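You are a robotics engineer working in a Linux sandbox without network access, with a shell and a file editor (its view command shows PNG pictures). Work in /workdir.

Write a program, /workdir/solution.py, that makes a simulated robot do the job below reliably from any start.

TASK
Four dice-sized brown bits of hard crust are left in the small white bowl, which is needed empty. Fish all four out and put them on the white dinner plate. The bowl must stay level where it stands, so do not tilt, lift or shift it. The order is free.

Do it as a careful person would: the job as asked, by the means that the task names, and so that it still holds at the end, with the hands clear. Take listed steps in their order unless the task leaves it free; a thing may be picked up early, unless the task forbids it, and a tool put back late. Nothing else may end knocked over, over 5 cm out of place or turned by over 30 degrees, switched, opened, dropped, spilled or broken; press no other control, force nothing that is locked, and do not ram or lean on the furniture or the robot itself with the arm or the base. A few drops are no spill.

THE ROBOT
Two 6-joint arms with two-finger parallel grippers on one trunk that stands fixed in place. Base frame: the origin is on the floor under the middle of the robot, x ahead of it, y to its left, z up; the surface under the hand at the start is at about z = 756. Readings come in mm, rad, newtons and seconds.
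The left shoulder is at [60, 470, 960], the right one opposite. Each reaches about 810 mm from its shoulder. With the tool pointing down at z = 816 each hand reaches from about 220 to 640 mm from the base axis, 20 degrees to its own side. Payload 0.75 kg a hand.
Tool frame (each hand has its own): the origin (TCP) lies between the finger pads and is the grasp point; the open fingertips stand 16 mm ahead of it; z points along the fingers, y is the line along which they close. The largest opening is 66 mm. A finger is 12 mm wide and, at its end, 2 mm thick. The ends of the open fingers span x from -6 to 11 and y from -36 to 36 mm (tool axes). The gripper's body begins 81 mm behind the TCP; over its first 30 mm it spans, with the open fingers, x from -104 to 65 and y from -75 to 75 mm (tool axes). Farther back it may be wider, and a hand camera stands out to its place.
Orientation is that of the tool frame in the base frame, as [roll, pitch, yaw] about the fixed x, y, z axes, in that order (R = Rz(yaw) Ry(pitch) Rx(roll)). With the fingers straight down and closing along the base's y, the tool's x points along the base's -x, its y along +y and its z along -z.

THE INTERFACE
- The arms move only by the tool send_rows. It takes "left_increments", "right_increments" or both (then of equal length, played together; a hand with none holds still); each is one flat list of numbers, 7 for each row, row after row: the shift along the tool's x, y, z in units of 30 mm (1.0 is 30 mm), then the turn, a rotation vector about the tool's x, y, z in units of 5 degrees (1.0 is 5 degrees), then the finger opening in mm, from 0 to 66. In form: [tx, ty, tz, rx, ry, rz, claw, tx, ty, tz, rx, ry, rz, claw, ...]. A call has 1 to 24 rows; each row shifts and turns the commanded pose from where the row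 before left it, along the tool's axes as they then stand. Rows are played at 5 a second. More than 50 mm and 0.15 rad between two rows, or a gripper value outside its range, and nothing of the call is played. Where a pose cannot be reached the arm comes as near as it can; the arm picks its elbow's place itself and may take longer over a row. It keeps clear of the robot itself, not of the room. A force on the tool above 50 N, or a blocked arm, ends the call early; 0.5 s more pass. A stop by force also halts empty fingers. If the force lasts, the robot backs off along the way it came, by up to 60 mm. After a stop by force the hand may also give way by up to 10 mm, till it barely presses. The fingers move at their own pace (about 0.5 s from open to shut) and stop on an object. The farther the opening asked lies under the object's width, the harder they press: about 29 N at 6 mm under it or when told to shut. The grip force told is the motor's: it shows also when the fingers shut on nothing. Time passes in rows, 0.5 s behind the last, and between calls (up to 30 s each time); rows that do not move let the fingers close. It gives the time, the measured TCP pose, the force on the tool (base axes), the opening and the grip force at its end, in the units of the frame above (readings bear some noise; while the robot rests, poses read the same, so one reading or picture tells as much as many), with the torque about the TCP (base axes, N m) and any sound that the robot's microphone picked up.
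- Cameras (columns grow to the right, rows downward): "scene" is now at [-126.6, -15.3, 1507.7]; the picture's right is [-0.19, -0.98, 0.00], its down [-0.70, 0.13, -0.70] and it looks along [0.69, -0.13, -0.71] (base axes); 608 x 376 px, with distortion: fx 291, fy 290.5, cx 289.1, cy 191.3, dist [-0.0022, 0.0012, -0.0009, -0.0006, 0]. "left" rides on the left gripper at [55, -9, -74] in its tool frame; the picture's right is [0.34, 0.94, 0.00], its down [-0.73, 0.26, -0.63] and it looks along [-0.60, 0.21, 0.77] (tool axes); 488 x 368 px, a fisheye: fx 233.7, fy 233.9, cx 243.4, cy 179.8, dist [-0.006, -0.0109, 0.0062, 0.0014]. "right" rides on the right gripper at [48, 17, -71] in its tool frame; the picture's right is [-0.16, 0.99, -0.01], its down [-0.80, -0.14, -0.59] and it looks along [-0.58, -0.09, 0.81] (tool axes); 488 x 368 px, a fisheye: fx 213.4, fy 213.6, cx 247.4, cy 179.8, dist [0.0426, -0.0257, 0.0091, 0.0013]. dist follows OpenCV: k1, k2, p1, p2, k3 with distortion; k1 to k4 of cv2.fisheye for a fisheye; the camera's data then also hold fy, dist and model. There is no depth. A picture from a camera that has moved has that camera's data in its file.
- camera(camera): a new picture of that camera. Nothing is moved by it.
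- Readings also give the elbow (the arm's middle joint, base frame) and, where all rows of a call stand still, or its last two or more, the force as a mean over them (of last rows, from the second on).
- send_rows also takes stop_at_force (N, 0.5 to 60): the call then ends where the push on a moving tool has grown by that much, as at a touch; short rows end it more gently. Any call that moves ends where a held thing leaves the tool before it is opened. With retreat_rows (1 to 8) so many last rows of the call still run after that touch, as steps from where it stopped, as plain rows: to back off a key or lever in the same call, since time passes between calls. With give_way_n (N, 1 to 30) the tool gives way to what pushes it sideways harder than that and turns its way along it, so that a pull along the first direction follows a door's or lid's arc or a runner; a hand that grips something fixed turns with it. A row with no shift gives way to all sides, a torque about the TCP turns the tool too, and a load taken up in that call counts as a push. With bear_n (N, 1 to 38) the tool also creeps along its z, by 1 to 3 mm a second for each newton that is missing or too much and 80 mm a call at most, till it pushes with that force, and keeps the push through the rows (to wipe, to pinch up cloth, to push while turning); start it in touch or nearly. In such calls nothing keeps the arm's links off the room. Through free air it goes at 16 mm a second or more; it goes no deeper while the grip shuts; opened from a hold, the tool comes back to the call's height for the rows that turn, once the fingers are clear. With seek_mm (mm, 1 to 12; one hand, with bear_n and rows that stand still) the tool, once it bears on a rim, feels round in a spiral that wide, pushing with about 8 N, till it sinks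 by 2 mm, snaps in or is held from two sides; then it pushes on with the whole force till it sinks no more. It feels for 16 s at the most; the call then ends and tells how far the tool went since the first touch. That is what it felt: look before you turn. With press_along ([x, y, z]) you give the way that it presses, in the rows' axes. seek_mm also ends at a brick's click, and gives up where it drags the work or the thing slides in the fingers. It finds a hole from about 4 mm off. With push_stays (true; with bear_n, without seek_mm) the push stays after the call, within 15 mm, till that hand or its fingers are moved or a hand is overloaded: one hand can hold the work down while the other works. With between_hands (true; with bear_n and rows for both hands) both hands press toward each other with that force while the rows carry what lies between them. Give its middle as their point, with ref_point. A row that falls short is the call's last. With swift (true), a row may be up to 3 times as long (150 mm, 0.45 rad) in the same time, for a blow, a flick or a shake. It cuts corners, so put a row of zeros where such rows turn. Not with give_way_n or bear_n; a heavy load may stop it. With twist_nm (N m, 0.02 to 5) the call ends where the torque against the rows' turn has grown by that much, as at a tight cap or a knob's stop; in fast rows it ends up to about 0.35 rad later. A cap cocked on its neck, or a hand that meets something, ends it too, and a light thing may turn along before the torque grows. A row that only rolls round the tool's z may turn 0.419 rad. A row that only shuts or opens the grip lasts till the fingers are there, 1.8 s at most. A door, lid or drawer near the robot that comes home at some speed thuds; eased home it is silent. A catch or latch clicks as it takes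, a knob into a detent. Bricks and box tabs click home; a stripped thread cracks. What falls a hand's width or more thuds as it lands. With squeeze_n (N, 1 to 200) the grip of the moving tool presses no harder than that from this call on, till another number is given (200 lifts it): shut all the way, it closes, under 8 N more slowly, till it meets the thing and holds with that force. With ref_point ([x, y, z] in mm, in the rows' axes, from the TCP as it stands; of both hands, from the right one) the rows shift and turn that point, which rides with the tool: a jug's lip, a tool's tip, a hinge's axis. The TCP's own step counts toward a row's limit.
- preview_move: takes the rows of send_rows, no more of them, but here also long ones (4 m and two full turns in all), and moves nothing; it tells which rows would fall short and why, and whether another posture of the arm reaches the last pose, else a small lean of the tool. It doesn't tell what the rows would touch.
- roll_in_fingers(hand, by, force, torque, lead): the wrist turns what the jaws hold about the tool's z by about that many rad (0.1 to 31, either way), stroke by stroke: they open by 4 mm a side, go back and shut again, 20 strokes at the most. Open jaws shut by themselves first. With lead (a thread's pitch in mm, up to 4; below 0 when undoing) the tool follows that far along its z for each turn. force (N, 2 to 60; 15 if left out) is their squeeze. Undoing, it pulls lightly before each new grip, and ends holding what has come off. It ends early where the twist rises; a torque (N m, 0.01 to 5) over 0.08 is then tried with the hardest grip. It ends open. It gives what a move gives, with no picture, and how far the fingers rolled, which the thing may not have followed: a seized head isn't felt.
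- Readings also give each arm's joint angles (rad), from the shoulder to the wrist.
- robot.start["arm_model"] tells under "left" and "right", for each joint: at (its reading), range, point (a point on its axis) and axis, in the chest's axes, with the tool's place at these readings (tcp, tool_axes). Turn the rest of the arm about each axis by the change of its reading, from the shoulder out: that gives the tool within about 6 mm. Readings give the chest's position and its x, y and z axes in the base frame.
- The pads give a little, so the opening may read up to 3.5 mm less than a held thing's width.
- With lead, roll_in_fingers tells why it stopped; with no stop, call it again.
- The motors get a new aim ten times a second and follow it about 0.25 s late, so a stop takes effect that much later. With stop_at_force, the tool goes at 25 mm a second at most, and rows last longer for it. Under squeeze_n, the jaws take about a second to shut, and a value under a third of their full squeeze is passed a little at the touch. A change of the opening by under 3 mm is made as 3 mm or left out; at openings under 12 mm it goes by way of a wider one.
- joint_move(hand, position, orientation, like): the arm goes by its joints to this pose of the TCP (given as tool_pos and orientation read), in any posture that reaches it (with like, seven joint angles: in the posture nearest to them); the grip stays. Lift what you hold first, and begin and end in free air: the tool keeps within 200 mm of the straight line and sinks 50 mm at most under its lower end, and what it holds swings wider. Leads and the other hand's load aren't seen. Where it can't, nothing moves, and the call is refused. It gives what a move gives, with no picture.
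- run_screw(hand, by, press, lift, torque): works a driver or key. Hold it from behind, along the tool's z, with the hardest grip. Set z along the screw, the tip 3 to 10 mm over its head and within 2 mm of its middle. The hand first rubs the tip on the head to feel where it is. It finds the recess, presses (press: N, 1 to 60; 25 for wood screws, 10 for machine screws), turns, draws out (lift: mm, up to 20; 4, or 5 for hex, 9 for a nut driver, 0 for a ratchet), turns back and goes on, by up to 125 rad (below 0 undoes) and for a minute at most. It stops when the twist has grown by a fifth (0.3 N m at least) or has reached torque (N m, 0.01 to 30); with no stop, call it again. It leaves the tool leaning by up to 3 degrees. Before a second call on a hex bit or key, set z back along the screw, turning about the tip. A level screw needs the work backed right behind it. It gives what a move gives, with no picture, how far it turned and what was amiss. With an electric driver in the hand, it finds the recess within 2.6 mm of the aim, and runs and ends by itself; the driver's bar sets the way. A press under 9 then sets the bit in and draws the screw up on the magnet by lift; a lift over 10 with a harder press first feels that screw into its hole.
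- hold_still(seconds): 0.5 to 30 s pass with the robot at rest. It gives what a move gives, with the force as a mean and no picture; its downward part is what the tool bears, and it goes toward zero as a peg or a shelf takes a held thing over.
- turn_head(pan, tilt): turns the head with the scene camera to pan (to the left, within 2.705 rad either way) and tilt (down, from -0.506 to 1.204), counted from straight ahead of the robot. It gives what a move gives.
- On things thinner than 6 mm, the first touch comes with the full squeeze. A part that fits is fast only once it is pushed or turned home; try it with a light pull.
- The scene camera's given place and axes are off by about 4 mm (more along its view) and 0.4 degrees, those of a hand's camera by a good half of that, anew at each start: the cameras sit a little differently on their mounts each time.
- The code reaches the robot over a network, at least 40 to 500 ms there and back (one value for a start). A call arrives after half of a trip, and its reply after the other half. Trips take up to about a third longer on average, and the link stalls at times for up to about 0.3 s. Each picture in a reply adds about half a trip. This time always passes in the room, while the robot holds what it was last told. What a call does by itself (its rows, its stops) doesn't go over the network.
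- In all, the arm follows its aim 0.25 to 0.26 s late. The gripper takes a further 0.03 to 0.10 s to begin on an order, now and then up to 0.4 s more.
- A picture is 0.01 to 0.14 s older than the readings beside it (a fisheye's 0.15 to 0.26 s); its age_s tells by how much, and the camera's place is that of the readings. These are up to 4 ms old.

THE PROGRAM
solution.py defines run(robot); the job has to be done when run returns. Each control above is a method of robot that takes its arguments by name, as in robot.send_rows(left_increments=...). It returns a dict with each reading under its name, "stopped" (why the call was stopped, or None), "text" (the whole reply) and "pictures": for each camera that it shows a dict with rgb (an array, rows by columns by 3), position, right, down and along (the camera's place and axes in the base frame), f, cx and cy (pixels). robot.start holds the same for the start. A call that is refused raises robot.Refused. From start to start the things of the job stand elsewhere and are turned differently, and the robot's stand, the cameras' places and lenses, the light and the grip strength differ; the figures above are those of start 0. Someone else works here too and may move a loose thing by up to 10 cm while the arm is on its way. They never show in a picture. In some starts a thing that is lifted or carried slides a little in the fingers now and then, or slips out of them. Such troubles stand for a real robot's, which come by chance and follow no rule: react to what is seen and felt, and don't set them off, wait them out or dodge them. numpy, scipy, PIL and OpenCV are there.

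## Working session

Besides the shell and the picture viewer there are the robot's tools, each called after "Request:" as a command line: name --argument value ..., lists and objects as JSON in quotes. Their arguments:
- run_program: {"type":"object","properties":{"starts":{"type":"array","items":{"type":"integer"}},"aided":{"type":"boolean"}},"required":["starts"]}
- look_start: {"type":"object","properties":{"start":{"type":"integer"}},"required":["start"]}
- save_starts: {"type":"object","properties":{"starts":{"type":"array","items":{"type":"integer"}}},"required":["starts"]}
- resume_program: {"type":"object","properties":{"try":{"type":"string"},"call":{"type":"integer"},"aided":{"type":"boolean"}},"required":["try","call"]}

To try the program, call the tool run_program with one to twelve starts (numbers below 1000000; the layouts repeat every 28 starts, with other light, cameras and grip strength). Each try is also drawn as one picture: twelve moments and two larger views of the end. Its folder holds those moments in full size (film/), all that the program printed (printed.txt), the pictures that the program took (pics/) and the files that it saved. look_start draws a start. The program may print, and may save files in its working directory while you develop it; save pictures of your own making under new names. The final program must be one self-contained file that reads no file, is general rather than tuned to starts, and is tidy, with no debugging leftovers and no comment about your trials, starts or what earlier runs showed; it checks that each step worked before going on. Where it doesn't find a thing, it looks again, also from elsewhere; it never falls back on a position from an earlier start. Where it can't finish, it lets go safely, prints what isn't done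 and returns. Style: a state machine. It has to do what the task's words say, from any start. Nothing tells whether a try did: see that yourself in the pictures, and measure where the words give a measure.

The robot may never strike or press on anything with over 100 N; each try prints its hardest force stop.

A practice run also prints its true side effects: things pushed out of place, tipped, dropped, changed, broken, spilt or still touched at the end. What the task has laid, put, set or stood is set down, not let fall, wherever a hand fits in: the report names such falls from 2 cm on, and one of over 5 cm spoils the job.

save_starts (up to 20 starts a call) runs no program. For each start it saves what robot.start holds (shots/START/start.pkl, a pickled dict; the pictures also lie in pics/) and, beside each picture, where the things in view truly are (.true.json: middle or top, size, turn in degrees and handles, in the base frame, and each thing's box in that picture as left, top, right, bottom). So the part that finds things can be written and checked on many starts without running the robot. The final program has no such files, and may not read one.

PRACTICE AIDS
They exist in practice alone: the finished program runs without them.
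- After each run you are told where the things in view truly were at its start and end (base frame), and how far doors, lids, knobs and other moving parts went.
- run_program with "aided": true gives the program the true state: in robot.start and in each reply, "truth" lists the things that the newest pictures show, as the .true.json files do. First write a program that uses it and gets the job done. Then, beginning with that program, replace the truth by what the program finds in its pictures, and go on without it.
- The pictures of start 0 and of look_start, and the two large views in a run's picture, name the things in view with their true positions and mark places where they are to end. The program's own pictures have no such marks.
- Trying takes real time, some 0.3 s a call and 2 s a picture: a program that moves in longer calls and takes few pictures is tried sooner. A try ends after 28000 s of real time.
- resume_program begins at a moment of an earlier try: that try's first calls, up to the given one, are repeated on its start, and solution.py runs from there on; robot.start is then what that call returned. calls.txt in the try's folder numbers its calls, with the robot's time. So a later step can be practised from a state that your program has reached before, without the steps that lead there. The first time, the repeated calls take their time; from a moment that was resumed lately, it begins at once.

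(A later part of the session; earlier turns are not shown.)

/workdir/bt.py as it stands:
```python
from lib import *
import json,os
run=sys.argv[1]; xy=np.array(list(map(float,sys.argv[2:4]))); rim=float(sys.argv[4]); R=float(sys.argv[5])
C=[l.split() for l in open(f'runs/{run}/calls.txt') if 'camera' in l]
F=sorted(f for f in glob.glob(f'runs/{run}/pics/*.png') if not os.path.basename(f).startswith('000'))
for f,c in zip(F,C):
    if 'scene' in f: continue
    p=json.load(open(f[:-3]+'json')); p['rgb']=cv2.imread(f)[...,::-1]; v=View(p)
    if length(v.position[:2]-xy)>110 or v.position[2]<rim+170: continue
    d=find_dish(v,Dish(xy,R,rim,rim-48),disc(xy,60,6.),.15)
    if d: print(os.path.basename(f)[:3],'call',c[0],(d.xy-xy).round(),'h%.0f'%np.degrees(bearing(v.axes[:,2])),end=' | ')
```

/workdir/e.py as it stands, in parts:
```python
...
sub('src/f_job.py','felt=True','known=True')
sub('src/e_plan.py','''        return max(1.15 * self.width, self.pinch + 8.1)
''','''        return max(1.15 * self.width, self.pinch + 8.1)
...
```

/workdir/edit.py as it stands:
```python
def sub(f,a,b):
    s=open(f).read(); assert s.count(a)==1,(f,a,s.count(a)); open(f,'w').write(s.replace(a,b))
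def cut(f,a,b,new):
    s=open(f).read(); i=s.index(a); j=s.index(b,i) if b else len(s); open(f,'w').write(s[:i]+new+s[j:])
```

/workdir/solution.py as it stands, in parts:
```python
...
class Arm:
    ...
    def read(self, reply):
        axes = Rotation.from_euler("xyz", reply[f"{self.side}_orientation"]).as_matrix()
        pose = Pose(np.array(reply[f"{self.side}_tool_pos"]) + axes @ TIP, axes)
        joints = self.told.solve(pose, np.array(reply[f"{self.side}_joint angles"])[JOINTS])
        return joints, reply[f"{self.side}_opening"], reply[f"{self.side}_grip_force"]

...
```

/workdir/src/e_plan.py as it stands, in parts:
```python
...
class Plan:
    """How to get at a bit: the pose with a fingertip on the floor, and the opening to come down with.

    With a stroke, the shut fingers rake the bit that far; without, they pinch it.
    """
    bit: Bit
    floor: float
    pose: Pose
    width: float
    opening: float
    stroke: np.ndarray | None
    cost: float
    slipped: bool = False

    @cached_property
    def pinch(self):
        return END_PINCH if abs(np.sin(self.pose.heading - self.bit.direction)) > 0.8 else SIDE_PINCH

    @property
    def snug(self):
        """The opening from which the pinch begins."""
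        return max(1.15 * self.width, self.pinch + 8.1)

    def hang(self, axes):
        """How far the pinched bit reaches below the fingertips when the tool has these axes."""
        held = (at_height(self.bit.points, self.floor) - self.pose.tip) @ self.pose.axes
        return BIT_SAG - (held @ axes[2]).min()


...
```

```bash
cd /workdir && python - <<'EOF'
from edit import *
sub('src/e_plan.py',"With a stroke, the shut fingers rake the bit that far; without, they pinch it.","With a stroke, one finger rakes the bit that far; without, both pinch it.")
EOF
cat src/*.py > solution.py; awk 'length>120{print FILENAME": "FNR": "length}' solution.py; python - <<'EOF'
import ast,re,collections
s=open('/workdir/solution.py').read(); t=ast.parse(s)
names=collections.Counter(re.findall(r'[A-Za-z_]\w*',s))
for n in ast.walk(t):
    k=getattr(n,'name',None) if isinstance(n,(ast.FunctionDef,ast.ClassDef,ast.alias)) else n.id if isinstance(n,ast.Name) else n.attr if isinstance(n,ast.Attribute) and isinstance(n.ctx,ast.Store) else None
    if k and names[k]==1: print(k,end=' ')
EOF
echo; diff old/src_065/f_job.py src/f_job.py | grep '^>' | cut -c3- | sed -n 1,200p | grep -n "" | sed -n '18,62p' | cut -d: -f2-; sed -n '/def choices/,/def plan(/p' src/e_plan.py
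```

```text
numpy __getitem__ Exception locate survey check_bowl approach align rake descend grasp carry set_down check_plate recover give_up withdraw staticmethod map enumerate getattr 
        if self.bowl.holds(plan.bit.xy):
            room = self.bowl.finger_room(plan.pose, plan.opening)
    def look_at(self, xy, heading=None):
        """A picture of that place from high above, by default with the hand turned as it is."""
        arm, heading = self.arm, self.arm.pose.heading if heading is None else heading
        by_bowl = self.bowl.holds(plan.bit.xy, 30)
        if by_bowl and (not self.track(self.bowl, view) or length(self.bowl.xy - before) > 25):
        expected = Bit(plan.bit.points + self.bowl.xy - before)
        if not bits or length(bits[0].xy - expected.xy) > 18:
        """Astride the wall, one finger edges down behind the bit; the jaws open and so push it toward the middle."""
        push = unit(bearing(plan.stroke))
        if np.min((plan.bit.points - plan.pose.xy) @ push) < plan.opening / 2 + 3:
            arm.grip(arm.claw - 6)
        self.feel_floor(plan.pose)
        for _ in range(2):
            if arm.pose.z > plan.pose.z + 2.5:
                arm.lift_off(0.9)
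                arm.grip(arm.claw - 4)
                arm.creep_down(plan.pose)
        if arm.pose.z > plan.pose.z + 4.5:
            arm.nudge(arm.pressed, 0)
        else:
            arm.lift_off(0.9)
        first = arm.look()
        while arm.claw < plan.opening + 2 * length(plan.stroke) - 3:
            arm.grip(arm.claw + 6)
        rounds = self.visits[State.SEARCH] - 1
        if rounds >= self.MOST_SEARCHES:
        places = [xy for xy in self.slips if not self.plate.holds(xy)][-2:] + [(self.bowl.xy + self.plate.xy) / 2]
        for xy in places + [self.bowl.xy] * (rounds > 2):
            view = self.look_at(xy, bearing(self.bowl.xy - self.plate.xy) + 2.4 * rounds)
            bits = sorted(self.strays(view, xy, 140, self.table), key=lambda bit: length(bit.xy - xy))
            for index, bit in enumerate(recognise(bits, self.fallen)):
                self.plan = self.planner.plan(bit, bits[:index] + bits[index + 1:], self.table)
                if self.plan:
                    self.fallen = [bit]
                    return State.APPROACH
    def choices(self, bit, others, heading, leans):
        """Place, width, opening, stroke and the cost at each lean, for all that can be done at this heading."""
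        frame = unit(heading + np.array([0, np.pi / 2]))
        xy, width = bit.between_fingers(frame)

        def crowding(middle, half):
            return sum(shortfall(np.max(np.abs((other.points[::7] - middle) @ frame.T) - half, axis=1).min(), 4, 2)
                       for other in others)

        askew = abs(wrap(2 * (heading - bit.direction))) / 2
        by_sides = 10 * bit.stubby + (askew / 0.36) ** 2
        by_ends = 4.5 * (1 - bit.stubby) + ((np.pi / 2 - askew) / 0.24) ** 2
        cost = (min(by_sides, by_ends) + self.tried(bit, heading, False)
                + ((leans[:, 0] + 0.06) / (0.3 - 0.1 * askew)) ** 2 + (leans[:, 1] * (width + 9) / 1.6) ** 2)
        aside, inward = frame @ (self.bowl.xy - xy)
        for spare, slide in ((13, 0), (10, 0), (7, 0), (7, 3), (7, 6)):
            place, opening = xy + slide * np.sign(aside) * frame[0], width + spare
            yield place, width, opening, None, (cost + shortfall(spare, 13, 4) + slide ** 2
                                                + crowding(place, [8, opening / 2 + 4]))
        if self.bowl.holds(xy) and abs(inward) > max(16, 2 * abs(aside)):
            push, wall = np.sign(inward) * frame[1], self.bowl.inner_radius(self.bowl.floor)
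            gap = min(np.sqrt((wall - 2) ** 2 - aside ** 2) - abs(inward) - width / 2, 8)
            behind = xy - (width / 2 + gap) * push
            opening = self.bowl.radius + 10 - length(behind - self.bowl.xy)
            stroke = min((WIDE_OPEN - opening) / 2, 15)
            cost = (RAKE_COST + 12 * max(self.drags @ push, 0) + (aside / 12) ** 2 + self.tried(bit, heading, True)
                    + (length(leans) / 0.2) ** 2 + crowding(xy + stroke * push / 2, [10, (stroke + width) / 2]))
            yield behind - opening / 2 * push, width, opening, stroke * push, cost

    def plan(self, bit, others, floor, stay=False):
```

```bash
cd /workdir && cat src/*.py > solution.py && cp -r src old/src_071 && python -c "import solution" && grep -c truth solution.py
```

```text
0
```

Request:
run_program --starts '[59,60,61,62,63,64,65,66,69,75]'

```text
start 59: the program ran to its end; ended at 375 s after 351 calls; force stops 0; side effects: none; picture: runs/071_start59/film.png
truly, at the start (base frame, mm): crumb of crust middle [377.0, -726.0, 770.0], turned 143.0 degrees; dinner plate middle [502.0, -943.0, 774.0], turned 93.0 degrees; crumb of crust middle [438.0, -717.0, 771.0], turned -24.0 degrees; small bowl middle [397.0, -708.0, 792.0], turned 28.0 degrees
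truly, at the end (base frame, mm): crumb of crust middle [495.0, -906.0, 772.0], turned 170.0 degrees; dinner plate middle [502.0, -943.0, 774.0], turned 93.0 degrees; crumb of crust middle [536.0, -947.0, 772.0], turned -153.0 degrees; crumb of crust middle [521.0, -915.0, 772.0], turned 29.0 degrees; crumb of crust middle [485.0, -916.0, 772.0], turned -16.0 degrees; small bowl middle [389.0, -699.0, 792.0], turned 26.0 degrees; badge press lever middle [314.0, -982.0, 879.0], turned to -0.0 degrees (shut 0.0, open 21.0); blank coaster middle [563.0, -770.0, 765.0], turned 15.0 degrees; heat press start button middle [522.0, -1091.0, 779.0], slid to -0.0 (shut 0.0, open 2.0); badge press middle [318.0, -1025.0, 832.0], turned -174.0 degrees; gold bangle middle [688.0, -1003.0, 766.0], turned -174.0 degrees; silver ring middle [371.0, -1135.0, 766.0], turned -174.0 degrees; glue stick cap middle [779.0, -912.0, 839.0], turned -174.0 degrees; heat press platen middle [579.0, -1190.0, 821.0], turned to -0.0 degrees (shut 0.0, open 80.0); eraser middle [709.0, -751.0, 773.0], turned -162.0 degrees; glue stick middle [779.0, -912.0, 800.0], turned -174.0 degrees
truly, parts that move: badge press lever turns from 0 (shut) to 21 (open) degrees: -0 at the start, -0 to -0 on the way, -0 at the end; desk top drawer slides from 0 (shut) to 447 (open) mm: 0 at the start, 0 to 0 on the way, 0 at the end; jewelry cleaner lid turns from 0 (shut) to 105 (open) degrees: -0 at the start, -0 to -0 on the way, -0 at the end; heat press start button slides from 0 (shut) to 2 (open) mm: -0 at the start, -0 to -0 on the way, -0 at the end; heat press platen turns from 0 (shut) to 80 (open) degrees: -0 at the start, -0 to -0 on the way, -0 at the end
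CARRY was interrupted: stopped in row 13 (right hand): the held thing left the tool; the commanded pose is now the measured one
CARRY was interrupted: stopped in row 15 (right hand): the held thing left the tool; the commanded pose is now the measured one

start 60: the program ran to its end; ended at 380 s after 341 calls; force stops 0; side effects: none; picture: runs/071_start60/film.png
truly, at the start (base frame, mm): crumb of crust middle [377.0, -109.0, 767.0], turned -56.0 degrees; dinner plate middle [583.0, -266.0, 771.0], turned -43.0 degrees; crumb of crust middle [396.0, -70.0, 767.0], turned 173.0 degrees; crumb of crust middle [336.0, -74.0, 767.0], turned -108.0 degrees; crumb of crust middle [373.0, -46.0, 767.0], turned -120.0 degrees; small bowl middle [370.0, -83.0, 791.0], turned 45.0 degrees; badge press lever middle [469.0, -395.0, 876.0], turned to -0.0 degrees (shut 0.0, open 21.0); eraser middle [536.0, 83.0, 764.0], turned -77.0 degrees; nail polish cap middle [316.0, -502.0, 815.0], turned -129.0 degrees; crumpled paper middle [558.0, 163.0, 781.0], turned 91.0 degrees; badge press middle [503.0, -422.0, 829.0], turned -129.0 degrees; gel polish cap middle [352.0, -545.0, 815.0], turned -129.0 degrees; blank coaster middle [570.0, -59.0, 762.0], turned 38.0 degrees; badge blank middle [349.0, -433.0, 763.0], turned -90.0 degrees; top coat cap middle [297.0, -565.0, 815.0], turned -129.0 degrees; badge blank middle [426.0, -489.0, 763.0], turned -145.0 degrees
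truly, at the end (base frame, mm): crumb of crust middle [581.0, -250.0, 769.0], turned -48.0 degrees; dinner plate middle [583.0, -266.0, 771.0], turned -43.0 degrees; crumb of crust middle [587.0, -290.0, 769.0], turned -137.0 degrees; crumb of crust middle [612.0, -267.0, 769.0], turned -173.0 degrees; crumb of crust middle [554.0, -271.0, 769.0], turned -38.0 degrees; small bowl middle [368.0, -84.0, 791.0], turned 44.0 degrees; badge press lever middle [469.0, -395.0, 876.0], turned to -0.0 degrees (shut 0.0, open 21.0); heat press start button middle [694.0, -327.0, 776.0], slid to -0.0 (shut 0.0, open 2.0); badge press middle [503.0, -422.0, 829.0], turned -129.0 degrees; blank coaster middle [570.0, -59.0, 762.0], turned 38.0 degrees; gold bangle middle [751.0, -148.0, 763.0], turned -129.0 degrees; heat press platen middle [804.0, -358.0, 818.0], turned to -0.0 degrees (shut 0.0, open 80.0); silver ring middle [617.0, -464.0, 763.0], turned -129.0 degrees; heat press middle [802.0, -356.0, 789.0], turned -129.0 degrees; glue stick cap middle [752.0, -20.0, 835.0], turned -129.0 degrees; badge blank middle [426.0, -489.0, 763.0], turned -145.0 degrees
truly, parts that move: badge press lever turns from 0 (shut) to 21 (open) degrees: -0 at the start, -0 to -0 on the way, -0 at the end; music keyboard top c key slides from 0 (shut) to 6 (open) mm: -0 at the start, -0 to -0 on the way, -0 at the end; record player platter turns from 0 (shut) to 360 (open) degrees: 0 at the start, 0 to 0 on the way, 0 at the end; record player tone arm turns from 0 (shut) to 40 (open) degrees: 0 at the start, 0 to 0 on the way, 0 at the end; desk top drawer slides from 0 (shut) to 447 (open) mm: 0 at the start, 0 to 0 on the way, 0 at the end; record player record player speed dial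 turns from 0 (shut) to 120 (open) degrees: 0 at the start, 0 to 0 on the way, 0 at the end; heat press start button slides from 0 (shut) to 2 (open) mm: -0 at the start, -0 to -0 on the way, -0 at the end; heat press platen turns from 0 (shut) to 80 (open) degrees: -0 at the start, -0 to -0 on the way, -0 at the end

start 61: the program ran to its end; ended at 512 s after 372 calls; force stops 0; side effects: none; picture: runs/071_start61/film.png
truly, at the start (base frame, mm): crumb of crust middle [358.0, 139.0, 777.0], turned -3.0 degrees; dinner plate middle [560.0, 187.0, 781.0], turned 101.0 degrees; crumb of crust middle [358.0, 189.0, 777.0], turned -95.0 degrees; crumb of crust middle [322.0, 128.0, 777.0], turned 169.0 degrees; crumb of crust middle [315.0, 175.0, 778.0], turned 51.0 degrees; small bowl middle [345.0, 154.0, 799.0], turned 92.0 degrees; badge press lever middle [569.0, -2.0, 886.0], turned to -0.0 degrees (shut 0.0, open 21.0); crumpled paper middle [289.0, 440.0, 792.0], turned 102.0 degrees; eraser middle [395.0, 391.0, 775.0], turned -80.0 degrees; blank coaster middle [359.0, 298.0, 772.0], turned 53.0 degrees; whiteboard eraser middle [410.0, 501.0, 784.0], turned -100.0 degrees; badge blank middle [557.0, -128.0, 774.0], turned -72.0 degrees; nail polish cap middle [539.0, -208.0, 826.0], turned -90.0 degrees; crumpled paper middle [300.0, 540.0, 792.0], turned 90.0 degrees; badge press middle [612.0, 0.0, 839.0], turned -87.0 degrees; glue stick cap middle [570.0, 442.0, 846.0], turned -90.0 degrees
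truly, at the end (base frame, mm): crumb of crust middle [581.0, 194.0, 779.0], turned -123.0 degrees; dinner plate middle [560.0, 187.0, 781.0], turned 101.0 degrees; crumb of crust middle [545.0, 204.0, 779.0], turned -84.0 degrees; crumb of crust middle [573.0, 160.0, 779.0], turned -120.0 degrees; crumb of crust middle [541.0, 169.0, 779.0], turned 137.0 degrees; small bowl middle [343.0, 156.0, 799.0], turned 92.0 degrees; badge press lever middle [569.0, -2.0, 886.0], turned to -0.0 degrees (shut 0.0, open 21.0); heat press start button middle [720.0, 168.0, 786.0], slid to -0.0 (shut 0.0, open 2.0); gold bangle middle [651.0, 342.0, 774.0], turned -90.0 degrees; badge press middle [612.0, 0.0, 839.0], turned -87.0 degrees; glue stick cap middle [570.0, 442.0, 846.0], turned -90.0 degrees; blank coaster middle [359.0, 298.0, 772.0], turned 53.0 degrees; glue stick middle [570.0, 442.0, 807.0], turned -90.0 degrees; heat press platen middle [825.0, 213.0, 828.0], turned to -0.0 degrees (shut 0.0, open 80.0); eraser middle [395.0, 391.0, 775.0], turned -80.0 degrees; heat press middle [823.0, 213.0, 799.0], turned -90.0 degrees
truly, parts that move: badge press lever turns from 0 (shut) to 21 (open) degrees: -0 at the start, -0 to -0 on the way, -0 at the end; label maker z key slides from 0 (shut) to 2 (open) mm: -0 at the start, -0 to -0 on the way, -0 at the end; label maker x key slides from 0 (shut) to 2 (open) mm: -0 at the start, -0 to -0 on the way, -0 at the end; label maker c key slides from 0 (shut) to 2 (open) mm: -0 at the start, -0 to -0 on the way, -0 at the end; label maker v key slides from 0 (shut) to 2 (open) mm: -0 at the start, -0 to -0 on the way, -0 at the end; desk top drawer slides from 0 (shut) to 447 (open) mm: 0 at the start, 0 to 0 on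 the way, 0 at the end; heat press start button slides from 0 (shut) to 2 (open) mm: -0 at the start, -0 to -0 on the way, -0 at the end; heat press platen turns from 0 (shut) to 80 (open) degrees: -0 at the start, -0 to -0 on the way, -0 at the end

start 62: the program ran to its end; ended at 389 s after 374 calls; force stops 0; side effects: none; picture: runs/071_start62/film.png
truly, at the start (base frame, mm): crumb of crust middle [433.0, 103.0, 760.0], turned 28.0 degrees; dinner plate middle [610.0, 175.0, 765.0], turned -100.0 degrees; crumb of crust middle [422.0, 133.0, 760.0], turned 108.0 degrees; crumb of crust middle [395.0, 107.0, 760.0], turned 90.0 degrees; crumb of crust middle [390.0, 147.0, 760.0], turned -96.0 degrees; small bowl middle [402.0, 125.0, 782.0], turned 89.0 degrees; badge press lever middle [632.0, -7.0, 869.0], turned to -0.0 degrees (shut 0.0, open 21.0); blank coaster middle [453.0, 274.0, 755.0], turned 89.0 degrees; crumpled paper middle [354.0, 441.0, 775.0], turned -180.0 degrees; eraser middle [473.0, 425.0, 763.0], turned -22.0 degrees; nail polish cap middle [589.0, -199.0, 809.0], turned -91.0 degrees; badge blank middle [608.0, -130.0, 757.0], turned -72.0 degrees; nail polish bottle middle [589.0, -199.0, 775.0], turned -91.0 degrees; glue stick cap middle [632.0, 450.0, 829.0], turned -91.0 degrees; whiteboard eraser middle [473.0, 513.0, 767.0], turned -101.0 degrees; crumpled paper middle [364.0, 554.0, 775.0], turned 89.0 degrees
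truly, at the end (base frame, mm): crumb of crust middle [618.0, 153.0, 762.0], turned 14.0 degrees; dinner plate middle [610.0, 175.0, 765.0], turned -100.0 degrees; crumb of crust middle [587.0, 165.0, 763.0], turned -132.0 degrees; crumb of crust middle [602.0, 198.0, 762.0], turned 135.0 degrees; crumb of crust middle [636.0, 180.0, 763.0], turned -27.0 degrees; small bowl middle [395.0, 131.0, 782.0], turned 89.0 degrees; badge press lever middle [632.0, -7.0, 869.0], turned to -0.0 degrees (shut 0.0, open 21.0); blank coaster middle [453.0, 274.0, 755.0], turned 89.0 degrees; heat press start button middle [777.0, 173.0, 769.0], slid to -0.0 (shut 0.0, open 2.0); gold bangle middle [711.0, 349.0, 756.0], turned -91.0 degrees; badge press middle [675.0, -11.0, 822.0], turned -96.0 degrees; glue stick cap middle [632.0, 450.0, 829.0], turned -91.0 degrees; glue stick middle [632.0, 450.0, 790.0], turned -91.0 degrees; eraser middle [473.0, 425.0, 763.0], turned -22.0 degrees; heat press platen middle [882.0, 217.0, 811.0], turned to -0.0 degrees (shut 0.0, open 80.0); silver ring middle [802.0, 18.0, 756.0], turned -91.0 degrees
truly, parts that move: badge press lever turns from 0 (shut) to 21 (open) degrees: -0 at the start, -0 to -0 on the way, -0 at the end; label maker b key slides from 0 (shut) to 2 (open) mm: -0 at the start, -0 to -0 on the way, -0 at the end; desk top drawer slides from 0 (shut) to 447 (open) mm: 0 at the start, 0 to 0 on the way, 0 at the end; heat press start button slides from 0 (shut) to 2 (open) mm: -0 at the start, -0 to -0 on the way, -0 at the end; heat press platen turns from 0 (shut) to 80 (open) degrees: -0 at the start, -0 to -0 on the way, -0 at the end
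LIFT was interrupted: stopped in row 1 (left hand): the held thing left the tool; the commanded pose is now the measured one

start 63: the program ran to its end; ended at 664 s after 495 calls; force stops 0; side effects: none; picture: runs/071_start63/film.png
truly, at the start (base frame, mm): crumb of crust middle [326.0, 98.0, 765.0], turned 71.0 degrees; dinner plate middle [536.0, 123.0, 770.0], turned 81.0 degrees; crumb of crust middle [324.0, 132.0, 765.0], turned -101.0 degrees; crumb of crust middle [301.0, 99.0, 765.0], turned 76.0 degrees; crumb of crust middle [296.0, 143.0, 765.0], turned 84.0 degrees; small bowl middle [315.0, 116.0, 786.0], turned 88.0 degrees; badge press lever middle [558.0, -64.0, 874.0], turned to -0.0 degrees (shut 0.0, open 21.0); glue stick cap middle [596.0, 405.0, 834.0], turned -97.0 degrees; eraser middle [377.0, 377.0, 763.0], turned -52.0 degrees; nail polish cap middle [485.0, -237.0, 814.0], turned -97.0 degrees; crumpled paper middle [323.0, 440.0, 780.0], turned 116.0 degrees; badge blank middle [510.0, -167.0, 762.0], turned -97.0 degrees; blank coaster middle [431.0, 286.0, 760.0], turned 86.0 degrees; whiteboard eraser middle [444.0, 483.0, 772.0], turned -107.0 degrees; badge press middle [600.0, -69.0, 827.0], turned -97.0 degrees; nail polish bottle middle [485.0, -237.0, 780.0], turned -97.0 degrees
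truly, at the end (base frame, mm): crumb of crust middle [539.0, 103.0, 767.0], turned -136.0 degrees; dinner plate middle [536.0, 123.0, 770.0], turned 81.0 degrees; crumb of crust middle [529.0, 145.0, 768.0], turned -52.0 degrees; crumb of crust middle [505.0, 118.0, 768.0], turned -149.0 degrees; crumb of crust middle [563.0, 124.0, 768.0], turned 104.0 degrees; small bowl middle [316.0, 113.0, 786.0], turned 87.0 degrees; badge press lever middle [558.0, -64.0, 874.0], turned to -0.0 degrees (shut 0.0, open 21.0); blank coaster middle [431.0, 286.0, 760.0], turned 86.0 degrees; badge press middle [600.0, -69.0, 827.0], turned -97.0 degrees; gold bangle middle [664.0, 296.0, 761.0], turned -97.0 degrees; glue stick cap middle [596.0, 405.0, 834.0], turned -97.0 degrees; glue stick middle [596.0, 405.0, 795.0], turned -97.0 degrees; heat press platen middle [820.0, 146.0, 816.0], turned to -0.0 degrees (shut 0.0, open 80.0); silver ring middle [719.0, -43.0, 761.0], turned -97.0 degrees; top coat cap middle [503.0, -299.0, 814.0], turned -97.0 degrees; nail polish cap middle [485.0, -237.0, 814.0], turned -97.0 degrees
truly, parts that move: badge press lever turns from 0 (shut) to 21 (open) degrees: -0 at the start, -0 to -0 on the way, -0 at the end; label maker z key slides from 0 (shut) to 2 (open) mm: -0 at the start, -0 to -0 on the way, -0 at the end; label maker x key slides from 0 (shut) to 2 (open) mm: -0 at the start, -0 to -0 on the way, -0 at the end; label maker c key slides from 0 (shut) to 2 (open) mm: -0 at the start, -0 to -0 on the way, -0 at the end; label maker a key slides from 0 (shut) to 2 (open) mm: -0 at the start, -0 to -0 on the way, -0 at the end; label maker s key slides from 0 (shut) to 2 (open) mm: -0 at the start, -0 to -0 on the way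, -0 at the end; label maker b key slides from 0 (shut) to 2 (open) mm: -0 at the start, -0 to -0 on the way, -0 at the end; desk top drawer slides from 0 (shut) to 447 (open) mm: 0 at the start, 0 to 0 on the way, 0 at the end

start 64: the program ran to its end; ended at 448 s after 430 calls; force stops 0; side effects: none; picture: runs/071_start64/film.png
truly, at the start (base frame, mm): crumb of crust middle [473.0, 100.0, 776.0], turned 91.0 degrees; dinner plate middle [670.0, 146.0, 780.0], turned 15.0 degrees; crumb of crust middle [477.0, 141.0, 776.0], turned 147.0 degrees; crumb of crust middle [445.0, 109.0, 776.0], turned -98.0 degrees; crumb of crust middle [429.0, 150.0, 776.0], turned -144.0 degrees; small bowl middle [454.0, 127.0, 797.0], turned 83.0 degrees; badge blank middle [584.0, -151.0, 772.0], turned -53.0 degrees; badge press lever middle [657.0, -44.0, 885.0], turned to -0.0 degrees (shut 0.0, open 21.0); nail polish cap middle [600.0, -222.0, 824.0], turned -97.0 degrees; blank coaster middle [478.0, 318.0, 771.0], turned 98.0 degrees; nail polish bottle middle [600.0, -222.0, 791.0], turned -97.0 degrees; top coat cap middle [617.0, -285.0, 825.0], turned -97.0 degrees; gel polish cap middle [653.0, -239.0, 824.0], turned -97.0 degrees; eraser middle [549.0, 379.0, 773.0], turned -66.0 degrees; crumpled paper middle [463.0, 464.0, 790.0], turned 117.0 degrees; top coat bottle middle [617.0, -285.0, 791.0], turned -97.0 degrees
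truly, at the end (base frame, mm): crumb of crust middle [684.0, 135.0, 778.0], turned 125.0 degrees; dinner plate middle [669.0, 146.0, 780.0], turned 14.0 degrees; crumb of crust middle [673.0, 175.0, 778.0], turned 154.0 degrees; crumb of crust middle [642.0, 158.0, 778.0], turned -90.0 degrees; crumb of crust middle [654.0, 125.0, 778.0], turned -66.0 degrees; small bowl middle [449.0, 131.0, 797.0], turned 85.0 degrees; badge press lever middle [657.0, -44.0, 885.0], turned to -0.0 degrees (shut 0.0, open 21.0); blank coaster middle [478.0, 318.0, 771.0], turned 98.0 degrees; heat press start button middle [826.0, 129.0, 785.0], slid to -0.0 (shut 0.0, open 2.0); gold bangle middle [778.0, 310.0, 772.0], turned -97.0 degrees; glue stick cap middle [710.0, 419.0, 844.0], turned -97.0 degrees; eraser middle [549.0, 379.0, 773.0], turned -66.0 degrees; badge press middle [699.0, -41.0, 838.0], turned -86.0 degrees; glue stick middle [710.0, 419.0, 805.0], turned -97.0 degrees; heat press platen middle [935.0, 161.0, 827.0], turned to -0.0 degrees (shut 0.0, open 80.0); silver ring middle [834.0, -28.0, 772.0], turned -97.0 degrees
truly, parts that move: badge press lever turns from 0 (shut) to 21 (open) degrees: -0 at the start, -0 to -0 on the way, -0 at the end; label maker c key slides from 0 (shut) to 2 (open) mm: -0 at the start, -0 to -0 on the way, -0 at the end; label maker v key slides from 0 (shut) to 2 (open) mm: -0 at the start, -0 to -0 on the way, -0 at the end; label maker b key slides from 0 (shut) to 2 (open) mm: -0 at the start, -0 to -0 on the way, -0 at the end; label maker n key slides from 0 (shut) to 2 (open) mm: -0 at the start, -0 to -0 on the way, -0 at the end; label maker m key slides from 0 (shut) to 2 (open) mm: -0 at the start, -0 to -0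 on the way, -0 at the end; desk top drawer slides from 0 (shut) to 447 (open) mm: 0 at the start, 0 to 0 on the way, 0 at the end; heat press start button slides from 0 (shut) to 2 (open) mm: -0 at the start, -0 to -0 on the way, -0 at the end
LIFT was interrupted: stopped in row 2 (left hand): the held thing left the tool; the commanded pose is now the measured one

start 65: the program ran to its end; ended at 403 s after 320 calls; force stops 0; side effects: none; picture: runs/071_start65/film.png
truly, at the start (base frame, mm): crumb of crust middle [441.0, 742.0, 768.0], turned -106.0 degrees; dinner plate middle [482.0, 957.0, 771.0], turned 143.0 degrees; crumb of crust middle [396.0, 767.0, 767.0], turned 138.0 degrees; small bowl middle [411.0, 738.0, 788.0], turned 154.0 degrees
truly, at the end (base frame, mm): crumb of crust middle [449.0, 950.0, 770.0], turned 144.0 degrees; dinner plate middle [482.0, 957.0, 771.0], turned 143.0 degrees; crumb of crust middle [489.0, 957.0, 769.0], turned 31.0 degrees; crumb of crust middle [468.0, 975.0, 770.0], turned 126.0 degrees; crumb of crust middle [465.0, 930.0, 770.0], turned 125.0 degrees; small bowl middle [407.0, 722.0, 788.0], turned 146.0 degrees; badge press lever middle [648.0, 860.0, 877.0], turned to -0.0 degrees (shut 0.0, open 21.0); blank coaster middle [303.0, 965.0, 763.0], turned 96.0 degrees; badge press middle [667.0, 899.0, 830.0], turned -26.0 degrees; heat press start button middle [586.0, 1080.0, 777.0], slid to -0.0 (shut 0.0, open 2.0); gold bangle middle [408.0, 1140.0, 764.0], turned -40.0 degrees; glue stick cap middle [280.0, 1144.0, 836.0], turned -40.0 degrees; glue stick middle [280.0, 1144.0, 797.0], turned -40.0 degrees; silver ring middle [721.0, 1000.0, 763.0], turned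 -40.0 degrees; heat press platen middle [619.0, 1189.0, 818.0], turned to -0.0 degrees (shut 0.0, open 80.0); eraser middle [179.0, 934.0, 765.0], turned 30.0 degrees
truly, parts that move: badge press lever turns from 0 (shut) to 21 (open) degrees: -0 at the start, -0 to -0 on the way, -0 at the end; desk top drawer slides from 0 (shut) to 447 (open) mm: 28.4 at the start, 28.4 to 28.4 on the way, 28.4 at the end; heat press start button slides from 0 (shut) to 2 (open) mm: -0 at the start, -0 to -0 on the way, -0 at the end; heat press platen turns from 0 (shut) to 80 (open) degrees: -0 at the start, -0 to -0 on the way, -0 at the end
LIFT was interrupted: stopped in row 1 (left hand): the held thing left the tool; the commanded pose is now the measured one

start 66: the program ran to its end; ended at 542 s after 479 calls; force stops 0; side effects: none; picture: runs/071_start66/film.png
truly, at the start (base frame, mm): crumb of crust middle [424.0, 44.0, 774.0], turned 72.0 degrees; dinner plate middle [644.0, 142.0, 778.0], turned 1.0 degrees; crumb of crust middle [428.0, 80.0, 774.0], turned -74.0 degrees; crumb of crust middle [387.0, 32.0, 774.0], turned -13.0 degrees; crumb of crust middle [382.0, 74.0, 773.0], turned -67.0 degrees; small bowl middle [414.0, 58.0, 795.0], turned 88.0 degrees; badge press lever middle [563.0, -53.0, 883.0], turned to -0.0 degrees (shut 0.0, open 21.0); blank coaster middle [494.0, 284.0, 769.0], turned 110.0 degrees; eraser middle [416.0, 367.0, 771.0], turned 137.0 degrees; nail polish cap middle [496.0, -221.0, 822.0], turned -76.0 degrees; crumpled paper middle [367.0, 445.0, 788.0], turned 125.0 degrees; nail polish bottle middle [496.0, -221.0, 789.0], turned -76.0 degrees; badge blank middle [546.0, -177.0, 770.0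], turned -95.0 degrees; glue stick cap middle [631.0, 405.0, 842.0], turned -95.0 degrees; whiteboard eraser middle [476.0, 477.0, 781.0], turned -105.0 degrees; crumpled paper middle [369.0, 526.0, 788.0], turned 85.0 degrees
truly, at the end (base frame, mm): crumb of crust middle [629.0, 120.0, 776.0], turned 73.0 degrees; dinner plate middle [644.0, 142.0, 778.0], turned 2.0 degrees; crumb of crust middle [617.0, 154.0, 776.0], turned -76.0 degrees; crumb of crust middle [668.0, 142.0, 776.0], turned 93.0 degrees; crumb of crust middle [648.0, 177.0, 776.0], turned -26.0 degrees; small bowl middle [416.0, 72.0, 795.0], turned 83.0 degrees; blank coaster middle [494.0, 284.0, 769.0], turned 110.0 degrees; heat press start button middle [757.0, 119.0, 783.0], slid to -0.0 (shut 0.0, open 2.0); badge press lever middle [563.0, -53.0, 883.0], turned to -0.0 degrees (shut 0.0, open 21.0); gold bangle middle [702.0, 299.0, 770.0], turned -95.0 degrees; glue stick cap middle [631.0, 405.0, 842.0], turned -95.0 degrees; glue stick middle [631.0, 405.0, 803.0], turned -95.0 degrees; badge press middle [606.0, -59.0, 836.0], turned -98.0 degrees; heat press platen middle [865.0, 156.0, 825.0], turned to -0.0 degrees (shut 0.0, open 80.0); heat press middle [863.0, 156.0, 796.0], turned -95.0 degrees; eraser middle [416.0, 367.0, 771.0], turned 137.0 degrees
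truly, parts that move: badge press lever turns from 0 (shut) to 21 (open) degrees: -0 at the start, -0 to -0 on the way, -0 at the end; heat press start button slides from 0 (shut) to 2 (open) mm: -0 at the start, -0 to -0 on the way, -0 at the end; desk top drawer slides from 0 (shut) to 447 (open) mm: 0 at the start, 0 to 0 on the way, 0 at the end; heat press platen turns from 0 (shut) to 80 (open) degrees: -0 at the start, -0 to -0 on the way, -0 at the end; label maker z key slides from 0 (shut) to 2 (open) mm: -0 at the start, -0 to -0 on the way, -0 at the end; label maker x key slides from 0 (shut) to 2 (open) mm: -0 at the start, -0 to -0 on the way, -0 at the end; label maker c key slides from 0 (shut) to 2 (open) mm: -0 at the start, -0 to -0 on the way, -0 at the end
LIFT was interrupted: stopped in row 1 (left hand): the held thing left the tool; the commanded pose is now the measured one

start 69: the program ran to its end; ended at 296 s after 291 calls; force stops 0; side effects: none; picture: runs/071_start69/film.png
truly, at the start (base frame, mm): 
truly, at the end (base frame, mm): crumb of crust middle [576.0, 158.0, 776.0], turned -129.0 degrees; dinner plate middle [607.0, 152.0, 778.0], turned -100.0 degrees; crumb of crust middle [607.0, 172.0, 775.0], turned 11.0 degrees; crumb of crust middle [626.0, 148.0, 776.0], turned 146.0 degrees; crumb of crust middle [597.0, 129.0, 776.0], turned 138.0 degrees; small bowl middle [391.0, 17.0, 797.0], turned 112.0 degrees; blank coaster middle [492.0, 268.0, 768.0], turned 119.0 degrees; badge press lever middle [593.0, -64.0, 882.0], turned to -0.0 degrees (shut 0.0, open 21.0); heat press start button middle [742.0, 119.0, 782.0], slid to -0.0 (shut 0.0, open 2.0); gold bangle middle [689.0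, 299.0, 769.0], turned -95.0 degrees; glue stick cap middle [619.0, 406.0, 842.0], turned -95.0 degrees; badge press middle [636.0, -68.0, 835.0], turned -95.0 degrees; glue stick middle [619.0, 406.0, 803.0], turned -95.0 degrees; heat press platen middle [850.0, 154.0, 824.0], turned to -0.0 degrees (shut 0.0, open 80.0); heat press middle [848.0, 154.0, 795.0], turned -95.0 degrees; silver ring middle [754.0, -38.0, 769.0], turned -95.0 degrees
truly, parts that move: badge press lever turns from 0 (shut) to 21 (open) degrees: -0 at the start, -0 to -0 on the way, -0 at the end; label maker a key slides from 0 (shut) to 2 (open) mm: -0 at the start, -0 to -0 on the way, -0 at the end; label maker q key slides from 0 (shut) to 2 (open) mm: -0 at the start, -0 to -0 on the way, -0 at the end; heat press platen turns from 0 (shut) to 80 (open) degrees: -0 at the start, -0 to -0 on the way, -0 at the end; desk top drawer slides from 0 (shut) to 447 (open) mm: 0 at the start, 0 to 0 on the way, 0 at the end; heat press start button slides from 0 (shut) to 2 (open) mm: -0 at the start, -0 to -0 on the way, -0 at the end; label maker z key slides from 0 (shut) to 2 (open) mm: -0 at the start, -0 to -0 on the way, -0 at the end
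LIFT was interrupted: stopped in row 1 (left hand): the held thing left the tool; the commanded pose is now the measured one

start 75: the program ran to its end; ended at 385 s after 305 calls; force stops 0; side effects: none; picture: runs/071_start75/film.png
truly, at the start (base frame, mm): crumb of crust middle [387.0, 97.0, 762.0], turned -158.0 degrees; dinner plate middle [568.0, 277.0, 766.0], turned -178.0 degrees; crumb of crust middle [392.0, 126.0, 762.0], turned -8.0 degrees; crumb of crust middle [353.0, 82.0, 762.0], turned -178.0 degrees; crumb of crust middle [361.0, 117.0, 762.0], turned 76.0 degrees; small bowl middle [369.0, 100.0, 784.0], turned 100.0 degrees; nail polish cap middle [542.0, -87.0, 810.0], turned -125.0 degrees; nail polish bottle middle [542.0, -87.0, 777.0], turned -125.0 degrees; badge press lever middle [608.0, 109.0, 871.0], turned to -0.0 degrees (shut 0.0, open 21.0); badge blank middle [592.0, -12.0, 758.0], turned -77.0 degrees; top coat cap middle [597.0, -216.0, 811.0], turned -40.0 degrees; top coat bottle middle [597.0, -216.0, 777.0], turned -40.0 degrees; badge blank middle [665.0, -20.0, 758.0], turned -99.0 degrees; gel polish cap middle [663.0, -173.0, 810.0], turned -81.0 degrees; badge press middle [651.0, 109.0, 824.0], turned -90.0 degrees; blank coaster middle [444.0, 408.0, 757.0], turned 154.0 degrees
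truly, at the end (base frame, mm): crumb of crust middle [560.0, 318.0, 764.0], turned -140.0 degrees; dinner plate middle [568.0, 277.0, 766.0], turned -178.0 degrees; crumb of crust middle [583.0, 289.0, 764.0], turned 38.0 degrees; crumb of crust middle [564.0, 261.0, 762.0], turned 55.0 degrees; crumb of crust middle [538.0, 283.0, 764.0], turned 113.0 degrees; small bowl middle [369.0, 100.0, 784.0], turned 100.0 degrees; badge press lever middle [608.0, 109.0, 871.0], turned to -0.0 degrees (shut 0.0, open 21.0); heat press start button middle [738.0, 285.0, 771.0], slid to -0.0 (shut 0.0, open 2.0); badge press middle [651.0, 109.0, 824.0], turned -90.0 degrees; blank coaster middle [444.0, 408.0, 757.0], turned 154.0 degrees; gold bangle middle [650.0, 451.0, 758.0], turned -84.0 degrees; glue stick cap middle [559.0, 542.0, 830.0], turned -84.0 degrees; glue stick middle [559.0, 542.0, 791.0], turned -84.0 degrees; heat press platen middle [837.0, 341.0, 813.0], turned to -0.0 degrees (shut 0.0, open 80.0); silver ring middle [781.0, 134.0, 758.0], turned -84.0 degrees; heat press middle [834.0, 341.0, 784.0], turned -84.0 degrees
truly, parts that move: badge press lever turns from 0 (shut) to 21 (open) degrees: -0 at the start, -0 to -0 on the way, -0 at the end; heat press start button slides from 0 (shut) to 2 (open) mm: -0 at the start, -0 to -0 on the way, -0 at the end; desk top drawer slides from 0 (shut) to 447 (open) mm: 0 at the start, 0 to 0 on the way, 0 at the end; heat press platen turns from 0 (shut) to 80 (open) degrees: -0 at the start, -0 to -0 on the way, -0 at the end
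CARRY was interrupted: stopped in row 5 (left hand): the held thing left the tool; the commanded pose is now the measured one
CARRY was interrupted: stopped in row 8 (left hand): the held thing left the tool; the commanded pose is now the measured one
```

```bash
cd /workdir && cat src/*.py | cmp - solution.py && echo same && wc -l solution.py && grep -n -i -E "truth|open\(|pickle|debug|imwrite" solution.py; ls -d runs/071_*; ls runs/071_start69; timeout 120 python bt.py 071_start69 391 17 820 76
```

```text
same
1435 solution.py
runs/071_start59
runs/071_start60
runs/071_start61
runs/071_start62
runs/071_start63
runs/071_start64
runs/071_start65
runs/071_start66
runs/071_start69
runs/071_start75
calls.txt
film
film.png
pics
printed.txt
solution.py
011 call 9 [ 8. 37.] h-43 | 018 call 16 [ 3. 29.] h-43 | 020 call 18 [ 8. 27.] h-33 | 082 call 71 [ 8. 28.] h-52 | 135 call 116 [11. 28.] h-68 | 177 call 154 [11. 23.] h-96 | 231 call 203 [11. 22.] h-128 | 263 call 233 [10. 19.] h170 | 323 call 289 [ 8. 25.] h-23 | 
```

```bash
cd /workdir && for d in runs/071_*; do echo "== $d"; cat $d/printed.txt | cut -c1-200 | tail -25; done
```

```text
== runs/071_start59
CARRY was interrupted: stopped in row 13 (right hand): the held thing left the tool; the commanded pose is now the measured one
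CARRY was interrupted: stopped in row 15 (right hand): the held thing left the tool; the commanded pose is now the measured one
== runs/071_start60
== runs/071_start61
== runs/071_start62
LIFT was interrupted: stopped in row 1 (left hand): the held thing left the tool; the commanded pose is now the measured one
== runs/071_start63
== runs/071_start64
LIFT was interrupted: stopped in row 2 (left hand): the held thing left the tool; the commanded pose is now the measured one
== runs/071_start65
LIFT was interrupted: stopped in row 1 (left hand): the held thing left the tool; the commanded pose is now the measured one
== runs/071_start66
LIFT was interrupted: stopped in row 1 (left hand): the held thing left the tool; the commanded pose is now the measured one
== runs/071_start69
LIFT was interrupted: stopped in row 1 (left hand): the held thing left the tool; the commanded pose is now the measured one
== runs/071_start75
CARRY was interrupted: stopped in row 5 (left hand): the held thing left the tool; the commanded pose is now the measured one
CARRY was interrupted: stopped in row 8 (left hand): the held thing left the tool; the commanded pose is now the measured one
```

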